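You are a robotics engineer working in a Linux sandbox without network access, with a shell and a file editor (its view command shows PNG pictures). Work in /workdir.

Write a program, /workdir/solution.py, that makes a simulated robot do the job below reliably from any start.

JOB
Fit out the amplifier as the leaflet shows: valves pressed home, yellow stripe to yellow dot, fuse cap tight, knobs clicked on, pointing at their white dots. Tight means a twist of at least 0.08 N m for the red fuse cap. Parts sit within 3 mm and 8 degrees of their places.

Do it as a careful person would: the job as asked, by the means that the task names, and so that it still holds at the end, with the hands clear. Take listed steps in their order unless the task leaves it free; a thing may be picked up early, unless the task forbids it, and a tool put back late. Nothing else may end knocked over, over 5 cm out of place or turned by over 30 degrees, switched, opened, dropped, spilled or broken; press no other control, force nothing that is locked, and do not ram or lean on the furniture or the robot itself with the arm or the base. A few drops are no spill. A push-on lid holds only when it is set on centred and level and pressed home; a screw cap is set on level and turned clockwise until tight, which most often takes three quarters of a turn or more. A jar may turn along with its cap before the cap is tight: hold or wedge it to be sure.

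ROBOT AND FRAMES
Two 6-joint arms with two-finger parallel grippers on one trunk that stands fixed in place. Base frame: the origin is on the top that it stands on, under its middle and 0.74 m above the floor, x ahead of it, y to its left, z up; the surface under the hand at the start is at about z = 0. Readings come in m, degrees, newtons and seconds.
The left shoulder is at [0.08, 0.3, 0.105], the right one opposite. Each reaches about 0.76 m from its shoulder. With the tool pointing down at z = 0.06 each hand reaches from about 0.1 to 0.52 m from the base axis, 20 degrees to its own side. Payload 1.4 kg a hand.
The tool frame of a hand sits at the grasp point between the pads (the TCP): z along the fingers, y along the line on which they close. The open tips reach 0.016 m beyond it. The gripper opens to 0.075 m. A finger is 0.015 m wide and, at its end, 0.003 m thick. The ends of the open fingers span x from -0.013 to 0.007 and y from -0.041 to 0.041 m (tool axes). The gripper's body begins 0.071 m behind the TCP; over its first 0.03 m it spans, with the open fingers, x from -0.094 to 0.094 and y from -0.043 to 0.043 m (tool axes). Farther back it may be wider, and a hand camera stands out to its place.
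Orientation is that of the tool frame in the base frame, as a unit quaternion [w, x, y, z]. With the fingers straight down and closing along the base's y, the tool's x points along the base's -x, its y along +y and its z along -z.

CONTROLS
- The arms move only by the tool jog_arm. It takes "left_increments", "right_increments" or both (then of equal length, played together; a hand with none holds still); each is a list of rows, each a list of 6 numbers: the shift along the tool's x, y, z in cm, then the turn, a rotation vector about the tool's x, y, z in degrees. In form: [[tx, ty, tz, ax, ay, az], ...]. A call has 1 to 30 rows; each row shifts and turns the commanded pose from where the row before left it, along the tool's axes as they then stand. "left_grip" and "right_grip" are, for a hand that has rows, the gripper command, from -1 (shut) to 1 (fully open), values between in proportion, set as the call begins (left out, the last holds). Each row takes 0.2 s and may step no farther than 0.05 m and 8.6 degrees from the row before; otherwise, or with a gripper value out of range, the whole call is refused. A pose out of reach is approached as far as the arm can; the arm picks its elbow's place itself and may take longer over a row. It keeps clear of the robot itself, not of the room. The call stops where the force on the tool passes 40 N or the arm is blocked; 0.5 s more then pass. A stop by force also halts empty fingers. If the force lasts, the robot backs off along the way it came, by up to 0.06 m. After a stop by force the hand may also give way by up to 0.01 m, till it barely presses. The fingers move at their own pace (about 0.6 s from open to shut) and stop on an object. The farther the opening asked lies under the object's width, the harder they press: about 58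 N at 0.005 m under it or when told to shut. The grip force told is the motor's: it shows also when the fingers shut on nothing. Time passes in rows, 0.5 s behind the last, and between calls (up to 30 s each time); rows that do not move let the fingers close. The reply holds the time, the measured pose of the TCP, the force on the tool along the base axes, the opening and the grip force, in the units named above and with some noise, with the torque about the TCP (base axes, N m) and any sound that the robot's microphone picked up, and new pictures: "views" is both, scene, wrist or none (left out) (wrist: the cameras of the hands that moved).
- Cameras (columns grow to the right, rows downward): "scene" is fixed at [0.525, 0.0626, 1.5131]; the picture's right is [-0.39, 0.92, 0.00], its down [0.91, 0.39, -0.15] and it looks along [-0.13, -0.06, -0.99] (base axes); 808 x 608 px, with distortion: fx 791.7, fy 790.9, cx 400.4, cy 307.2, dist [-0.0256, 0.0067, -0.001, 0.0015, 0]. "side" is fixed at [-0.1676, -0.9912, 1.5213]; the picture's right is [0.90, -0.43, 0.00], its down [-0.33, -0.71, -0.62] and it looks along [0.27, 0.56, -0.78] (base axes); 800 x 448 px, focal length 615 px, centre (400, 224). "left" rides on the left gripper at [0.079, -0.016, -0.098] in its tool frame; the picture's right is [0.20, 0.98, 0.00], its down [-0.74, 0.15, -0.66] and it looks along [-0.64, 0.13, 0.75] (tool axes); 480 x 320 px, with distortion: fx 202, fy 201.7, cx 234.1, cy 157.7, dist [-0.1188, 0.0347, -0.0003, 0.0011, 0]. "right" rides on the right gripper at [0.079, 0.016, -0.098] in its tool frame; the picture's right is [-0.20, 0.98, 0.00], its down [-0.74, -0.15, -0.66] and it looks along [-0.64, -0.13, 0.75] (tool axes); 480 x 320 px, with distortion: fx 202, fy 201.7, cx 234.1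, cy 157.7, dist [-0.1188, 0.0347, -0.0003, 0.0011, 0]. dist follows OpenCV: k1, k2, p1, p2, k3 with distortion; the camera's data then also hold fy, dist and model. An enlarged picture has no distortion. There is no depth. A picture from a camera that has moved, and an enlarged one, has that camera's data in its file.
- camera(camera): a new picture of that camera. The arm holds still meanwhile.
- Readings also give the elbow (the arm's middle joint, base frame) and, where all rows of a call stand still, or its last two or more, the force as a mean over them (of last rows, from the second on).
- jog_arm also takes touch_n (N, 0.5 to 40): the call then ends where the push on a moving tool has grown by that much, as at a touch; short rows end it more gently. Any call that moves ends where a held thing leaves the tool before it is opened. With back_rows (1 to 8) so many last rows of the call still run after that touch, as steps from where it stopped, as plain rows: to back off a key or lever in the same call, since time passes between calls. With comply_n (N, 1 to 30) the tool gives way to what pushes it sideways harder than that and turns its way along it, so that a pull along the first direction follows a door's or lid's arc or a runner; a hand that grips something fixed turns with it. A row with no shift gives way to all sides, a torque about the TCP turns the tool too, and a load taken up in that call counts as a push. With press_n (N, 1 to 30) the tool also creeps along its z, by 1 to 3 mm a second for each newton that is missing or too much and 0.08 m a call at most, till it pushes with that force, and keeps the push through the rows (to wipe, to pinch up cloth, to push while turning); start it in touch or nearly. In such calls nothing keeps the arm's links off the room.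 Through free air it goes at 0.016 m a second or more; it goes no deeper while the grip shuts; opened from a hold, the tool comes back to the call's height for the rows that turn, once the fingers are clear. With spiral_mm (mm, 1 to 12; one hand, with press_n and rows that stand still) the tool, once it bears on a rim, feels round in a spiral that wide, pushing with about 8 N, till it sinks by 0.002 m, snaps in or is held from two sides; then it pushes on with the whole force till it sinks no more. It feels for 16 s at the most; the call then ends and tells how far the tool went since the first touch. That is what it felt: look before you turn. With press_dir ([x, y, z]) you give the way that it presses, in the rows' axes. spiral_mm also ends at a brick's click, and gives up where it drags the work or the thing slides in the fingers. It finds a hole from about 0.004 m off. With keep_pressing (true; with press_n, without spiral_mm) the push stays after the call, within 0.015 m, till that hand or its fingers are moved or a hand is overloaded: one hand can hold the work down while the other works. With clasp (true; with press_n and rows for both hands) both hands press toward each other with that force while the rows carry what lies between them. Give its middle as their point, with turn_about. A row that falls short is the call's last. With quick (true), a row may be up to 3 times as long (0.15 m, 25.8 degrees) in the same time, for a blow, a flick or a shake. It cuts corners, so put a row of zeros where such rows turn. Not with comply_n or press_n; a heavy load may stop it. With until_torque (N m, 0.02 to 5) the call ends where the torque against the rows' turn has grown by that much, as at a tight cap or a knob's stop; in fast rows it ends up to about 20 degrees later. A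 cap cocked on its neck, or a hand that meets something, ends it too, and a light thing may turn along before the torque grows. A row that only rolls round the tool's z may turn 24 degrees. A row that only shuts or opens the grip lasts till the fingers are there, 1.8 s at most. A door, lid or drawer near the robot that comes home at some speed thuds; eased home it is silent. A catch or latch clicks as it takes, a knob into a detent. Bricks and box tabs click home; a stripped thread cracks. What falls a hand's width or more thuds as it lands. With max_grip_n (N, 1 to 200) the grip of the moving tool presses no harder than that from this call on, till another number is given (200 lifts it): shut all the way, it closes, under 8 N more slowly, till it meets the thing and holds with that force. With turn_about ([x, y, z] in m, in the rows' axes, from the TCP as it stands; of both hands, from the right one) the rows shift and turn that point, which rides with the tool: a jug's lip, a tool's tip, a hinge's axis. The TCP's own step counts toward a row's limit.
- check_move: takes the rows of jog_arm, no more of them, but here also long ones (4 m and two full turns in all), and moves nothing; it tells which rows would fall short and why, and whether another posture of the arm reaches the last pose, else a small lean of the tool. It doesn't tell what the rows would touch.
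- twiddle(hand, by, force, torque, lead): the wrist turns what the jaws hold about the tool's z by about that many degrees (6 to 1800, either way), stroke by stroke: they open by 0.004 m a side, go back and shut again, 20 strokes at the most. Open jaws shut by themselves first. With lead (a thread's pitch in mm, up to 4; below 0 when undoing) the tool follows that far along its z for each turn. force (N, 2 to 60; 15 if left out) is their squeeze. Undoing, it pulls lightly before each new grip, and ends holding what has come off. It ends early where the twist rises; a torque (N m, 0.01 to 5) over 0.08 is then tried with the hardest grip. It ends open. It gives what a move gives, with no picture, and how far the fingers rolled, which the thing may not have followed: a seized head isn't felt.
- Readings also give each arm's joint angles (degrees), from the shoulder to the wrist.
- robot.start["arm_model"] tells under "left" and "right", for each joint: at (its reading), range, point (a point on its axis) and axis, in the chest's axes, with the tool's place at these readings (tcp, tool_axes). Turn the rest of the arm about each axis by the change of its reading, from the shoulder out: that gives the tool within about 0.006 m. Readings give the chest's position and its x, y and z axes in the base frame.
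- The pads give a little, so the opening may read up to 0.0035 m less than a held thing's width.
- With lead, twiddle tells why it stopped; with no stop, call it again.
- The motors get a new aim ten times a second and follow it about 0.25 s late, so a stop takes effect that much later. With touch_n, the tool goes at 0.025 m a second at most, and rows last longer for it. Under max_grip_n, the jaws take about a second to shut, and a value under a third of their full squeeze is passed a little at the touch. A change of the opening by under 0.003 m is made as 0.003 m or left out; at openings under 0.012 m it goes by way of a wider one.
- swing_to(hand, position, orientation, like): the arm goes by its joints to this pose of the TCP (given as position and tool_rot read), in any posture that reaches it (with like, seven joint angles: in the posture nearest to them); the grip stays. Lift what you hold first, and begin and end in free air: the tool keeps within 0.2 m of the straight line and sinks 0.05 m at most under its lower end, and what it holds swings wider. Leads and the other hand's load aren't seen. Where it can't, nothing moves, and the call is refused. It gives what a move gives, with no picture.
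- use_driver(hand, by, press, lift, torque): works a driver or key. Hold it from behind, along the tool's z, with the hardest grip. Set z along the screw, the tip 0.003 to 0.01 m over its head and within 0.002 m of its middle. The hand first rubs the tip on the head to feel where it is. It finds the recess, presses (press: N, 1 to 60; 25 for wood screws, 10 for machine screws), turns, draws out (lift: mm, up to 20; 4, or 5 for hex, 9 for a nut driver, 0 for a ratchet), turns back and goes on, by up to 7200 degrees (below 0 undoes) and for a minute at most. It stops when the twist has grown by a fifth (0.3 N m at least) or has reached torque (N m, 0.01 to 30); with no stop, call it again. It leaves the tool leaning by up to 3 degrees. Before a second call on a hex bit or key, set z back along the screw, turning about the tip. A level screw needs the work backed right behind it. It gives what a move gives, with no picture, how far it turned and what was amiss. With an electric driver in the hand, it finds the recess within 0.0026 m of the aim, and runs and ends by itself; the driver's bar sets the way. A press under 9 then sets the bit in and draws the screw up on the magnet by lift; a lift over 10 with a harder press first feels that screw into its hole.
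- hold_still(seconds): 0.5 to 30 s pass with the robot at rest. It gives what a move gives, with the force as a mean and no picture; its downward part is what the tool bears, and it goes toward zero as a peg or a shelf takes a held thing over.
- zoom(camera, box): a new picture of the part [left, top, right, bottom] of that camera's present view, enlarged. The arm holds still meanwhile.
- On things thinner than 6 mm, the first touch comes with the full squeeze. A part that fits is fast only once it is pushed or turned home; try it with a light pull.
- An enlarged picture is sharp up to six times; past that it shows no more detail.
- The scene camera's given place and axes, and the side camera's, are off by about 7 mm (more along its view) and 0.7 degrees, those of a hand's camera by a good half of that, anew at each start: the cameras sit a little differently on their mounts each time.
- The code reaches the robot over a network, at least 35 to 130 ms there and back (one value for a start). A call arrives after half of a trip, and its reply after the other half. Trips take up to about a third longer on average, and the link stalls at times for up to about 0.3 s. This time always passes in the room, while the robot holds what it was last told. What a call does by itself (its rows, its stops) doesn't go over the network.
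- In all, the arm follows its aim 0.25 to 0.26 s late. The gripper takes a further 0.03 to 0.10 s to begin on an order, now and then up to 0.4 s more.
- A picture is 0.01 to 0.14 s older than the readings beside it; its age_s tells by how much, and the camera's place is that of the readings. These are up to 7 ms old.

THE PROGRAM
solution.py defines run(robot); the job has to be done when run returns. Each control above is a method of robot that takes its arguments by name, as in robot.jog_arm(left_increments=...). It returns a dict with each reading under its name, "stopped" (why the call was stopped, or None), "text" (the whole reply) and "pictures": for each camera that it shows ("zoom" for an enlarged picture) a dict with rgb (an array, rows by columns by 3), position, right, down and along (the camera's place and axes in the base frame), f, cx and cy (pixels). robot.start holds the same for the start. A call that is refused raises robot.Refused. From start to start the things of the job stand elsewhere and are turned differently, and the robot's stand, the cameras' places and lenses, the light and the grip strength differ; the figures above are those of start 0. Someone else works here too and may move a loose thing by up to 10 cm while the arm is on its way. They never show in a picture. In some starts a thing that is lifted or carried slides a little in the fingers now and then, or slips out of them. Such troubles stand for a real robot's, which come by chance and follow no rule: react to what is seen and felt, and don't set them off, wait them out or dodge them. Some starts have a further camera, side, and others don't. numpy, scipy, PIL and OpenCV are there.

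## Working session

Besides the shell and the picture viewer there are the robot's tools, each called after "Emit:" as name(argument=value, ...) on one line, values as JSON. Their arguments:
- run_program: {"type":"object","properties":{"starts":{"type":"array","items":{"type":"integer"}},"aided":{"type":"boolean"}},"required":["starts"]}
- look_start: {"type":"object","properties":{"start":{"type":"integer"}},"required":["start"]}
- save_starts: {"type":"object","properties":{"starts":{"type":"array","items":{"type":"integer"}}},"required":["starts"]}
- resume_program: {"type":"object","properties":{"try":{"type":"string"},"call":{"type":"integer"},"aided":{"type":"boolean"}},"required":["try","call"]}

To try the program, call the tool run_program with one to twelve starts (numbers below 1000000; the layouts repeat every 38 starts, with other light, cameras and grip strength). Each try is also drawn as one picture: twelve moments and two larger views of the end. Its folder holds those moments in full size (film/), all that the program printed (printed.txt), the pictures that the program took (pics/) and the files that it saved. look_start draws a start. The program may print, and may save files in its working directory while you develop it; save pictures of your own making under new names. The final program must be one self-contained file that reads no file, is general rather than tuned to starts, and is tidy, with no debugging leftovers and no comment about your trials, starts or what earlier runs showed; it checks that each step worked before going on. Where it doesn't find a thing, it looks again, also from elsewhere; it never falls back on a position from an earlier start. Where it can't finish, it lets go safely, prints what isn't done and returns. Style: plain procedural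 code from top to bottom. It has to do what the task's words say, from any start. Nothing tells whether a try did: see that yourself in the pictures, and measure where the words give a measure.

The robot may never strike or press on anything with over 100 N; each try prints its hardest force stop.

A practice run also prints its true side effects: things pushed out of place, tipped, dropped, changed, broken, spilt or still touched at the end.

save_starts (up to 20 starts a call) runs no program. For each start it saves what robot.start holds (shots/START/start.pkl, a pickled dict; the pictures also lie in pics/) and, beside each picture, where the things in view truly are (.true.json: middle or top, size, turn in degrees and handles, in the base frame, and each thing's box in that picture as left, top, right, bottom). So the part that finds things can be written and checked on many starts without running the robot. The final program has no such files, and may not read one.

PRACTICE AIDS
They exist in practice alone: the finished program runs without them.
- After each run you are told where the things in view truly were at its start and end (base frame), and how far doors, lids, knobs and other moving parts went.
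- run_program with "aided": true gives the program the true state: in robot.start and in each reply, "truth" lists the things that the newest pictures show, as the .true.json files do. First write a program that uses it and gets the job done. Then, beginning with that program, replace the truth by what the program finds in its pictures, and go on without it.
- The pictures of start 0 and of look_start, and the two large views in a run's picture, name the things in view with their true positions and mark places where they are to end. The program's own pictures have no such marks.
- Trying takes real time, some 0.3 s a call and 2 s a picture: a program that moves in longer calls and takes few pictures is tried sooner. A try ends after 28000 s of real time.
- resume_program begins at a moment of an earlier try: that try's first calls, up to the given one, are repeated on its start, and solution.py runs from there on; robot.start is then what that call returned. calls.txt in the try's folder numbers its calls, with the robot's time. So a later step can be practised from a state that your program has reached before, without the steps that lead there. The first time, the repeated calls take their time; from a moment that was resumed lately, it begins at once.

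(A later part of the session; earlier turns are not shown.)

```bash
cd /workdir; cat src/d_cameras.py src/e_outline.py
```

```text
# ---------------------------------------------------------------- cameras

def stated_pose(picture):
    axes = np.stack([picture["right"], picture["down"], picture["along"]], 1)
    pose = shift(picture["position"])
    pose[:3, :3] = Rotation.from_matrix(axes).as_matrix()
    return pose


def hand_camera(hand, joints, errors=None):
    errors = S.arm[hand].errors if errors is None else errors
    return true_frames(hand, joints, errors)[6] @ S.arm[hand].mount @ from_vector(errors[3])


def camera_pose(camera):
    return S.scene_pose if camera == "scene" else hand_camera(camera, S.arm[camera].joints)


def raw_pixels(camera, pose, points):
    """Where points fall in a camera's plain, distorted picture."""
    lens = S.lens[camera]
    local = carry(inverse(pose), points)
    flat = local[..., :2] / np.maximum(local[..., 2:], 1e-3)
    square = np.minimum((flat ** 2).sum(-1, keepdims=True), 3.0)
    k1, k2 = lens.get("dist", (0, 0))[:2]
    return flat * (1 + k1 * square + k2 * square ** 2) * lens["f"] + [lens["cx"], lens["cy"]]


def picture_size(camera):
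    return np.array(S.lens[camera]["rgb"].shape[1::-1])


def in_frame(camera, pose, points, border=10):
    pixels = raw_pixels(camera, pose, points)
    return ((pixels > border) & (pixels < picture_size(camera) - border)).all(-1)


def around(points, border):
    """Points that enclose the given ones with a border."""
    return (np.atleast_2d(points)[:, None] + border * np.vstack([np.eye(3), -np.eye(3)])).reshape(-1, 3)


def look(camera, points=None):
    """An undistorted picture that is enlarged to just show these points."""
    size = picture_size(camera)
    middle, half = size / 2, size / 2
    if points is not None:
        pixels = np.clip(raw_pixels(camera, camera_pose(camera), points), 0, size)
        half = half * np.clip(((np.ptp(pixels, axis=0) + 6) / size).max(), 1 / 6, 1)
        middle = np.clip((pixels.min(0) + pixels.max(0)) / 2, half, size - half)
    picture = S.robot.zoom(camera=camera, box=[int(round(v)) for v in np.r_[middle - half, middle + half]])
    return as_view(camera, picture["pictures"]["zoom"])


def as_view(camera, picture):
    view = SimpleNamespace(camera=camera, rgb=picture["rgb"].astype(np.float32), f=picture["f"],
                           centre=np.array([picture["cx"], picture["cy"]]) - 0.5, pose=S.scene_pose,
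                           size=np.array(picture["rgb"].shape[1::-1]), colours={})
    if camera != "scene":
        view.joints = nominal_joints(camera, stated_pose(picture) @ inverse(S.arm[camera].mount))[0]
        view.pose = hand_camera(camera, view.joints)
    view.robot = robot_balls(view)
    return view


def project(view, points, pose=None):
    local = carry(inverse(view.pose if pose is None else pose), points)
    return local[..., :2] / np.maximum(local[..., 2:], 1e-3) * view.f + view.centre


def sample(view, points, image=None):
    """The picture's values at world points (..., 3); NaN outside the picture."""
    image = view.rgb if image is None else image
    pixels = np.clip(project(view, points.reshape(-1, 3)), -9, 9999).astype(np.float32)
    padded = np.resize(pixels, (len(pixels) // 1000 + 1, 1000, 2))
    values = cv2.remap(image, padded, None, cv2.INTER_LINEAR, borderValue=(np.nan,) * 3)
    return values.reshape((-1,) + image.shape[2:])[:len(pixels)].reshape(points.shape[:-1] + image.shape[2:])


def plane_points(pose, half, step):
    """A grid on the x-y plane of a pose; the first index runs along x."""
    xs, ys = (np.arange(-round(h / step), round(h / step) + 1) * step for h in np.broadcast_to(half, 2))
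    return carry(pose, lattice(xs, ys, [0.0])).reshape(len(xs), len(ys), 3)


def ring_mean(image, inner, outer):
    """Mean of an image over a ring (radii in cells) round each cell, leaving out NaN."""
    radius = np.hypot(*np.mgrid[-int(outer):int(outer) + 1, -int(outer):int(outer) + 1])
    ring = ((radius >= inner) & (radius <= outer)).astype(np.float32)
    known = cv2.filter2D(np.isfinite(image).astype(np.float32), -1, ring)
    return np.where(known > 0.5 * ring.sum(), cv2.filter2D(np.nan_to_num(image), -1, ring) / (known + 1e-6), np.nan)


def peak(image):
    """Place (to a fraction of a cell) and value of an image's maximum; no value on its border."""
    i, j = np.unravel_index(image.argmax(), image.shape)
    if not (0 < i < image.shape[0] - 1 and 0 < j < image.shape[1] - 1):
        return np.array([i, j]), -np.inf
    lines = image[i - 1:i + 2, j], image[i, j - 1:j + 2]
    return np.array([i, j]) + [(a - c) / min(2 * (a - 2 * b + c), -1e-9) for a, b, c in lines], image[i, j]


# ---------------------------------------------------------------- the chassis as a measuring standard

def socket_pattern(view, guess, reach, turns, scales=(1.0,)):
    """Search round a guessed chassis pose for the seven white sockets.

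    Returns the best chassis pose and, for each socket that shows, its number and pixel.
    """
    step, span = 2 * MM, 80
    points = plane_points(lifted(guess, SOCKET_TOP), reach + span * step, step)
    white = np.log(sample(view, points, view.rgb.min(2)) + 10)
    rim = ring_mean(white, 5.5, 7)
    response = np.nan_to_num(np.minimum(rim - ring_mean(white, 10, 12), 3 * (rim - ring_mean(white, 0, 5))))
    response = np.clip(response, 0, 0.5)
    wide, size = ndimage.gaussian_filter(response, 1), len(response) - 2 * span
    best = (-1.0,)
    for angle, scale in lattice(turns, scales):
        cells = np.rint(carry(turn(2, angle), SOCKETS)[:, :2] * scale / step).astype(int) + span
        total = sum(wide[i:i + size, j:j + size] for i, j in cells)
        if total.max() > best[0]:
            best = total.max(), angle, cells, np.array(np.unravel_index(total.argmax(), total.shape))
    _, angle, cells, corner = best
    found = []
    for number, (i, j) in enumerate(cells + corner):
        place, value = peak(wide[i - 4:i + 5, j - 4:j + 5])
        if value > 0.1:
            found.append((number, project(view, points[int(i - 3.5 + place[0]), int(j - 3.5 + place[1])])))
    return guess @ shift(np.r_[(corner - size // 2) * step, 0]) @ turn(2, angle), found


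MARKS = np.vstack([SOCKETS, YELLOW_DOTS, WHITE_DOTS])


def measure_marks(view, chassis, reach):
    """Number and pixel of each ring of pin holes and each dot that shows near its place."""
    step = MM / 4
    flat = plane_points(np.eye(4), 12 * MM, step)
    holes = carry(turn(2, (22.5 + 45 * np.arange(8)) * DEG), np.array([8.7 * MM, 0, 0]))
    ring = cv2.GaussianBlur(np.float32(length(flat[:, :, None] - holes).min(2) > 1.3 * MM), (0, 0), 1.5)
    band = np.float32(np.abs(length(flat) - 9 * MM) < 2.4 * MM)
    dot = cv2.GaussianBlur(np.float32(length(flat) < 2 * MM), (0, 0), 1.5)[35:-35, 35:-35]
    grey, yellow = view.rgb.mean(2), view.rgb @ np.float32([1, 1, -2])
    found = []
    for number, mark in enumerate(MARKS):
        template, image, mask, needed = ((ring, grey, band, 0.6) if number < 7 else
                                         (dot, yellow if number < 14 else grey, None, 0.8))
        patch = sample(view, plane_points(chassis @ shift(mark), len(template) // 2 * step + reach, step), image)
        if np.isfinite(patch).all() and np.ptp(patch) > 30:
            match = cv2.matchTemplate(patch, template, cv2.TM_CCOEFF_NORMED, mask=mask)
            place, value = peak(np.nan_to_num(match, posinf=0, neginf=0))
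            if value > needed:
                found.append((number, project(view, carry(chassis, mark + np.r_[place - len(match) // 2, 0] * step))))
    return found


def resect(view, chassis, found, doubt):
    """The camera pose from which the marks fall on their pixels, its covariance, and the marks that agree."""
    marks, pixels = carry(chassis, MARKS[[number for number, _ in found]]), np.array([pixel for _, pixel in found])
    noise = 0.15 + 0.06 * MM * view.f / length(marks - view.pose[:3, 3]).mean()

    def misfit(change):
        return np.r_[(project(view, marks, view.pose @ from_vector(change)) - pixels).ravel() / noise,
                     change / np.repeat(doubt, 3)]

    fit = least_squares(misfit, np.zeros(6), loss="soft_l1", x_scale=0.01)
    agreeing = (length(fit.fun[:-6].reshape(-1, 2)) < 4).sum()
    return view.pose @ from_vector(fit.x), np.linalg.inv(fit.jac.T @ fit.jac), agreeing


def locate_camera(view, chassis, doubt):
    """Pose of a view as the chassis tells it, with its covariance; None if too little shows."""
    _, found = socket_pattern(view, chassis, 0.07, np.arange(-8, 9) * DEG, (0.9, 0.95, 1.0, 1.05, 1.1))
    trial = SimpleNamespace(**vars(view))
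    for reach in (4 * MM, 2.5 * MM, 1.5 * MM, None):
        if len(found) < 4:
            return None
        trial.pose, covariance, agreeing = resect(view, chassis, found, doubt)
        found = measure_marks(trial, chassis, reach) if reach else found
    return (trial.pose, covariance) if agreeing >= 10 else None


def chassis_from(view, guess, reach):
    """The level chassis pose that a view shows, taking the view's own pose as right."""
    chassis, _ = socket_pattern(view, guess, reach, np.arange(0, 360, 2) * DEG)
    for _ in range(2):
        located = locate_camera(view, chassis, (0.01, 0.7 * DEG))
        if located is None:
            return None
        seen = view.pose @ inverse(located[0]) @ chassis
        ray = seen[:3, 3] - view.pose[:3, 3]
        chassis = shift(seen[:3, 3] - ray * seen[2, 3] / ray[2]) @ turn(2, heading(seen))
    return chassis


def find_leaflet(view):
    """Pose of the leaflet's sloping face: the whitest patch of its size."""
    white = cv2.GaussianBlur(np.log(view.rgb.min(2) + 10), (0, 0), 1.5)
    edge = np.linspace(-1, 1, 15)
    rim = np.vstack([lattice(edge, (-1, 1), [0]), lattice((-1, 1), edge, [0])])
    inside, outside = (rim * [0.21 + d, 0.1485 + d, 0] + [0, 0.1485, 0] for d in (-0.008, 0.012))
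    x, y, angle = lattice(np.arange(0.4, 0.8, 0.008), np.arange(-0.6, 0.4, 0.008), np.arange(-8, 9, 4) * DEG).T
    poses = shift(np.c_[x, y, 0 * x]) @ turn(2, angle - np.pi / 2) @ turn(0, 60 * DEG)
    inner, outer = (sample(view, carry(poses, points), white) for points in (inside, outside))
    bright = inner > np.percentile(white, 80)
    return poses[np.nan_to_num(np.clip(inner - outer, -0.2, 0.2) * bright).sum(1).argmax()]


# ---------------------------------------------------------------- calibration

USUAL_ERRORS = np.array([np.zeros(6), [0, 0.04, 0.07, 0.3, 0.75, 0.5], [0, 0, 0, 0, -1.1, 0], np.zeros(6)]) * DEG
ERROR_SPREAD = np.array([np.full(6, 3 * DEG), np.array([0.01, 0.04, 0.05, 0.2, 0.5, 0.5]) * DEG,
                         np.repeat([0.02, 1 * DEG], 3), np.repeat([0.005, 0.4 * DEG], 3)])


def fit_arm(hand):
    """Fit the arm's errors to all camera poses located so far; returns each pose's misfit."""
    arm = S.arm[hand]
    joints, seen, covariance = (np.array(column) for column in zip(*arm.sightings))
    play = np.diag(np.repeat([0.4 * MM, 0.08 * DEG], 3) ** 2)
    weight = np.linalg.inv(np.linalg.cholesky(covariance + play))

    def misfit(scaled):
        errors = USUAL_ERRORS + scaled.reshape(4, 6) * ERROR_SPREAD
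        return np.r_[(weight @ to_vector(inverse(seen) @ hand_camera(hand, joints, errors))[..., None]).ravel(), scaled]

    fit = least_squares(misfit, ((arm.errors - USUAL_ERRORS) / ERROR_SPREAD).ravel(), loss="soft_l1", f_scale=2.0)
    arm.errors = USUAL_ERRORS + fit.x.reshape(4, 6) * ERROR_SPREAD
    return length(fit.fun[:-24].reshape(-1, 6))


def viewpoints(hand, target, distances, flattest, count):
    """Random joint readings at which the hand's camera has a point well ahead of the fingers."""
    slant, azimuth, roll, distance, ahead = S.random.uniform(
        (0, -np.pi, -np.pi, distances[0], 8 * DEG), (flattest, np.pi, np.pi, distances[1], 22 * DEG), (count, 5)).T
    cameras = (shift(target) @ turn(2, azimuth) @ turn(1, np.pi - slant) @ turn(2, roll)
               @ shift(np.multiply.outer(-distance, UP)) @ turn(0, -ahead))
    joints, room = joints_for(hand, cameras @ inverse(S.arm[hand].mount))
    return joints[(room > 6 * DEG) & (np.abs(joints[:, 4]) < 70 * DEG)]


def calibrate(hand, count=14):
    """Look at the chassis from many postures and fit the arm's errors."""
    arm = S.arm[hand]
    set_jaws(hand, 0.0, 5)
    marks, balls = carry(S.chassis.pose, MARKS), load_balls(hand)
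    for _ in range(3):
        choices = viewpoints(hand, marks.mean(0), (0.2, 0.33), 50 * DEG, 12000)
        choices = choices[(clearance(hand, choices, balls, obstacles(hand)) > 0.045)
                          & (lowest(hand, choices, balls) > HEADROOM + 0.02)
                          & in_frame(hand, hand_camera(hand, choices), marks, 20).all(1)]
        if not len(choices):
            continue
        chosen = [choices[lowest(hand, choices, balls).argmax()]]
        while len(chosen) < count:
            chosen.append(choices[length((choices[:, None] - chosen) * [2, 2, 2, 1, 1, 0.7]).min(1).argmax()])
        joints = chosen[0]
        while chosen:
            joints = chosen.pop(length(np.array(chosen) - joints).argmin())
            travel(hand, joints)
            view = look(hand, around(marks, 0.015 if len(arm.sightings) > 2 else 0.05))
            located = locate_camera(view, S.chassis.pose, (0.03, 5 * DEG))
            if located:
                arm.sightings.append((view.joints, *located))
                misfits = fit_arm(hand)
        if len(arm.sightings) > 0.7 * count and np.median(misfits) < 3:
            return
    raise Setback(f"the {hand} arm could not be calibrated")


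# ---------------------------------------------------------------- fitting outlines to pictures

# What shows of each round part, in mm.  Sides: height and radius at both ends, and a
# weight; rims: height, radius and a weight.
VALVE_SIDES, VALVE_RIMS = [(1.5, 15.7, 19, 15.75, 2.0), (-10, 4, -2, 4, 0.3)], [(0.3, 15.65, 1.5)]
SIDES = {
    "tall": VALVE_SIDES + [(25, 14.2, 80, 14.3, 0.5)],
    "short": VALVE_SIDES + [(25, 13.4, 48, 13.5, 0.5)],
    "fat": VALVE_SIDES + [(26, 15.4, 53, 21.7, 0.5), (63, 21.6, 80, 15.6, 0.4), (83, 15.5, 92, 15.5, 0.3)],
    "can": [(2, 19.45, 74, 19.45, 0.7)],
    "knob": [(1, 12.1, 16.5, 12.1, 1.0)],
    "cap": [(4, 13, 22, 13, 1.0)],
    "fuse": [(1, 3.05, 6, 3.05, 1.0), (8, 2.9, 24, 2.9, 0.5), (26, 3.05, 31, 3.05, 2.0)],
}
RIMS = {
    "tall": VALVE_RIMS + [(20.1, 15.8, 0.4), (32.3, 12.3, 0.5), (75, 12.3, 0.4)],
    "short": VALVE_RIMS + [(19.4, 15.9, 0.5), (26.3, 11.8, 0.4), (45.1, 11.5, 0.4)],
    "fat": VALVE_RIMS + [(20.3, 15.7, 0.6), (35.3, 13.4, 0.4), (84, 13, 0.4)],
    "can": [(0, 19.4, 0.7), (79, 17.3, 1.0), (79, 6.7, 3.0)],
    "knob": [(0.3, 12.1, 1.0), (17.4, 11.9, 1.0)],
    "cap": [(0, 12.4, 1.0), (25.6, 12.1, 1.0)],
    "fuse": [(0.4, 2.95, 1.0), (25.5, 3.0, 1.0), (31.6, 2.95, 1.0)],
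}
DOMES = {"tall": (82.5, 13.7, 6.3, 0.8), "short": (50, 13.1, 7, 0.8), "fat": (93, 14, 8, 0.8)}
HEIGHT = {"tall": 91 * MM, "short": 58 * MM, "fat": 102 * MM, "can": 79 * MM, "knob": 18 * MM, "cap": 26 * MM,
          "fuse": 32 * MM, "large block": BLOCK_TOP, "small block": BLOCK_TOP}
VALVES = ("tall", "short", "fat")
OPAQUE = {kind: [rod(15.3, 0.6, 19.5), rod(13.8, 1, 21.5), rod(6, 26, z), rod(radius - 1.5, z, z + 4)]
          for kind, (z, radius, _, _) in DOMES.items()}
OPAQUE.update(can=[rod(18.5, 0.5, 75), rod(16.5, 70, 78.5)], knob=[rod(11.4, 0.5, 17.3)], cap=[rod(11.9, 0.5, 25.3)],
              fuse=[rod(2.6, 0.5, 31.4)])
OPAQUE.update({kind: [(centre, half - 0.5 * MM, 0) for centre, half, _ in SOLIDS[kind]] for kind in HOLES})


def middle(item):
    return carry(item.pose, HEIGHT[item.kind] / 2 * UP)


def circle(z, radius, weight, x=0.0, y=0.0):
    angle = np.linspace(0, 2 * np.pi, int(2.5 * radius) + 6, endpoint=False)
    cos, sin, one = np.cos(angle), np.sin(angle), np.ones(len(angle))
    return np.c_[x + radius * cos, y + radius * sin, z * one, -sin, cos, 0 * one, weight * one]


def block_edges(kind):
    x, y, _ = SOLIDS[kind][0][1] / MM
    rows = [lattice(np.arange(4 - x, x, 5), (-y, y), (0, 18), [1], [0], [0], [0.5]),
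            lattice((-x, x), np.arange(4 - y, y, 5), (0, 18), [0], [1], [0], [0.5])]
    rows += [circle(18, 10.25, 1.0, *hole[:2] / MM) for hole in HOLES[kind]]
    return rows + [circle(18, 4, 0.5, *FUSE_HOLE[:2] / MM)] * (kind == "small block")


def dome_edge(eye, z, radius, rise, weight):
    stretch = np.array([radius, radius, rise])
    toward = unit((eye - z * UP) / stretch)
    level = unit(np.cross(toward, [1e-6, 0, 1]))
    axes = np.array([level, np.cross(toward, level), toward])
    rows = circle(0, radius, weight)
    points, tangents = rows[:, :3] / radius @ axes * stretch, unit(rows[:, 3:6] @ axes * stretch)
    return np.c_[points + z * UP, tangents, rows[:, 6]][points[:, 2] > -1]


def round_edges(kind, eye):
    away, bearing = np.hypot(*eye[:2]), np.arctan2(eye[1], eye[0])
    rows = [circle(*rim) for rim in RIMS[kind]] + ([dome_edge(eye, *DOMES[kind])] if kind in DOMES else [])
    for z0, r0, z1, r1, weight in SIDES[kind]:
        slope = (r1 - r0) / (z1 - z0)
        grazing = (r0 - slope * (z0 - eye[2])) / max(away, 1e-6)
        if abs(grazing) < 0.9:
            z = np.linspace(z0, z1, int((z1 - z0) / 2.5) + 2)
            for angle in bearing + np.array([-1, 1]) * np.arccos(grazing):
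                out = np.array([np.cos(angle), np.sin(angle), 0])
                points = np.outer(r0 + slope * (z - z0), out) + np.outer(z, UP)
                rows.append(np.c_[points, np.tile(unit(slope * out + UP), (len(z), 1)), np.full(len(z), weight)])
        elif abs(slope) > 0.1:
            rows.append(circle(*((z0, r0) if r0 > r1 else (z1, r1)), weight))
    return rows


def outline(kind, eye):
    """Points on the edges that an eye (in the thing's frame) sees, their tangents and weights."""
    rows = np.vstack(block_edges(kind) if kind in HOLES else round_edges(kind, eye / MM))
    return rows[:, :3] * MM, rows[:, 3:6], rows[:, 6]


def robot_balls(view):
    """Balls in the world that cover the robot as it stands when a picture is taken."""
    found = []
    for hand, arm in S.arm.items():
        frames = true_frames(hand, view.joints if hand == view.camera else arm.joints)
        groups = [(6, finger_balls(arm.opening)), (6, body_balls(hand)[:-1 if hand == view.camera else None])]
        groups += [(k, np.array(balls) * MM) for k, balls in ARM_BALLS.items() if hand != view.camera]
        groups += [(k, lattice([0], [0], heights, [radius]) * MM)
                   for k, heights, radius in ((0, (-75, -45), 36), (1, (0, 45, 95), 44))]
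        found += [np.c_[carry(frames[k], balls[:, :3]), balls[:, 3] * 1.15 + MM] for k, balls in groups]
    return np.vstack(found)


def toward_eye(view, points):
    """Steps from each point toward a view's camera."""
    return points[:, None] + unit(view.pose[:3, 3] - points)[:, None] * np.geomspace(1.5 * MM, 0.12, 20)[:, None]


def facing(view, points, item):
    """Which points an item's own body leaves in sight."""
    return solid_distance(OPAQUE[item.kind], carry(inverse(item.pose), toward_eye(view, points))).min(1) > 0


def in_sight(view, points, others=()):
    """Which points lie in a picture, hidden neither by the robot nor by these things."""
    eye = view.pose[:3, 3]
    centres = view.robot[:, :3] - eye
    along = unit(points - eye) @ centres.T
    seen = ~((along > 0) & (along < length(points - eye)[:, None])
             & ((centres ** 2).sum(1) - along ** 2 < view.robot[:, 3] ** 2)).any(1)
    seen &= (np.abs(project(view, points) + 0.5 - view.size / 2) < view.size / 2 - 3).all(1)
    if others and seen.any():
        seen[seen] = gap(toward_eye(view, points[seen]), np.zeros(1), others, -1.0, 0.0) > -MM
    return seen


def edge_profiles(view, item, reach, others):
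    """How strong an edge the picture has across each visible point of an item's outline.

    Returns the points, the directions across, weights, strengths from 0 to 1 at 49
    offsets within the reach, and the weights of the points that other things hide.
    """
    eye = view.pose[:3, 3]
    points, tangents, weights = outline(item.kind, carry(inverse(item.pose), eye))
    points, tangents = carry(item.pose, points), tangents @ item.pose[:3, :3].T
    across = np.cross(tangents, unit(points - eye))
    weights, across = weights * length(across), unit(across)
    front, seen = facing(view, points, item), in_sight(view, points, others)
    covered = weights[front & ~seen]
    points, tangents, across, weights = (column[front & seen] for column in (points, tangents, across, weights))
    if not len(points):
        return points, across, weights, np.zeros((0, 49)), covered
    step, pixel = reach / 24, length(points - eye).mean() / view.f
    fine = int(np.ceil(step / pixel))
    blur = max(1.0 * pixel, 0.7 * step, 0.2 * MM)
    offsets = np.arange(-28 * fine, 28 * fine + 1) * step / fine
    grid = (points[:, None, None] + tangents[:, None, None] * np.linspace(-0.9, 0.9, 5)[:, None, None] * MM
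            + across[:, None, None] * offsets[:, None])
    colours = np.log(sample(view, grid).mean(1) + 25)
    slope = length(ndimage.gaussian_filter1d(colours, blur * fine / step, axis=1, order=1)) * blur * fine / step
    strength = np.nan_to_num(slope[:, 4 * fine:-4 * fine:fine])
    return points, across, weights, strength / (strength + 0.06), covered


def fit_outline(item, views, frame, doubt, others=()):
    """Move an item till its outline lies on the pictures' edges.

    `doubt` tells how far it may shift along and turn about the axes of `frame`.
    Returns the new pose and how well edges back the outline there, from 0 to 1.
    """
    doubt, state = np.array(doubt, float), np.zeros(6)
    trial = thing(item.kind, item.pose)
    spread = max(doubt[:3].max(), doubt[3:].max() * HEIGHT[item.kind] / 2)
    for reach, stepper in ((max(3 * spread, 4 * MM), best_step), (3.5 * MM, best_step), (2 * MM, fine_step),
                           (2 * MM, fine_step), (2 * MM, None)):
        points, across, weights, strength, covered = map(
            np.concatenate, zip(*(edge_profiles(view, trial, reach, others) for view in views)))
        if weights.sum() < 6:
            return item.pose, 0.0
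        if stepper:
            centre = carry(frame, doubt[:3] * state[:3])
            effect = np.c_[across @ frame[:3, :3], np.cross(points - centre, across) @ frame[:3, :3]] * doubt
            state = state + stepper(effect / (reach / 24), weights, strength, state)
            trial.pose = frame @ from_vector(doubt * state) @ inverse(frame) @ item.pose
    crests = (strength[:, 1:-1] > strength[:, :-2]) & (strength[:, 1:-1] >= strength[:, 2:])
    hits = (strength[:, 1:-1] * crests * np.exp(-0.5 * (np.arange(-23, 24) / 7) ** 2)).max(1)
    return trial.pose, hits @ weights / max(weights.sum(), 0.7 * (weights.sum() + covered.sum()))


def best_step(effect, weights, strength, state):
    """Random search, ever narrower, for the change of state that gathers most edge strength."""
    best = np.zeros(6)
    rows = np.arange(len(effect))
    shape = np.linalg.cholesky(np.linalg.inv(np.eye(6) + (effect.T * weights) @ effect / weights.sum() / 14 ** 2))
    for width in (1.0, 0.6, 0.35, 0.2, 0.1):
        smooth = ndimage.gaussian_filter1d(strength, 2.5 * width, axis=1)
        smooth[:, [0, -1]] = strength.mean(1, keepdims=True)
        steps = best + np.vstack([np.zeros(6), S.random.normal(0, width, (800, 6)) @ shape.T])
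        gathered = smooth[rows, np.clip(np.rint(steps @ effect.T).astype(int) + 24, 0, 48)] @ weights
        best = steps[(gathered - 0.25 * ((state + steps) ** 2).sum(1)).argmax()]
    return best


def fine_step(effect, weights, strength, state):
    """Robust least-squares change of state toward the nearest strong edges."""
    rows = np.arange(len(effect))
    place = np.clip((strength * np.exp(-0.5 * ((np.arange(49) - 24) / 16) ** 2)).argmax(1), 1, 47)
    for _ in range(3):
        a, b, c = (strength[rows, place + k] for k in (-1, 0, 1))
        place = np.clip(place + (c > b) * 1 - (a > b), 1, 47)
    offsets = place - 24 + np.clip((a - c) / np.minimum(2 * (a - 2 * b + c), -1e-6), -1, 1)
    change = np.zeros(6)
    for scale in (10, 6, 3.6, 3.6):
        trust = weights * (b / 6) ** 2 / (1 + ((offsets - effect @ change) / scale) ** 2)
        change = np.linalg.solve((effect.T * trust) @ effect + np.eye(6), (effect.T * trust) @ offsets - state)
    return change
```

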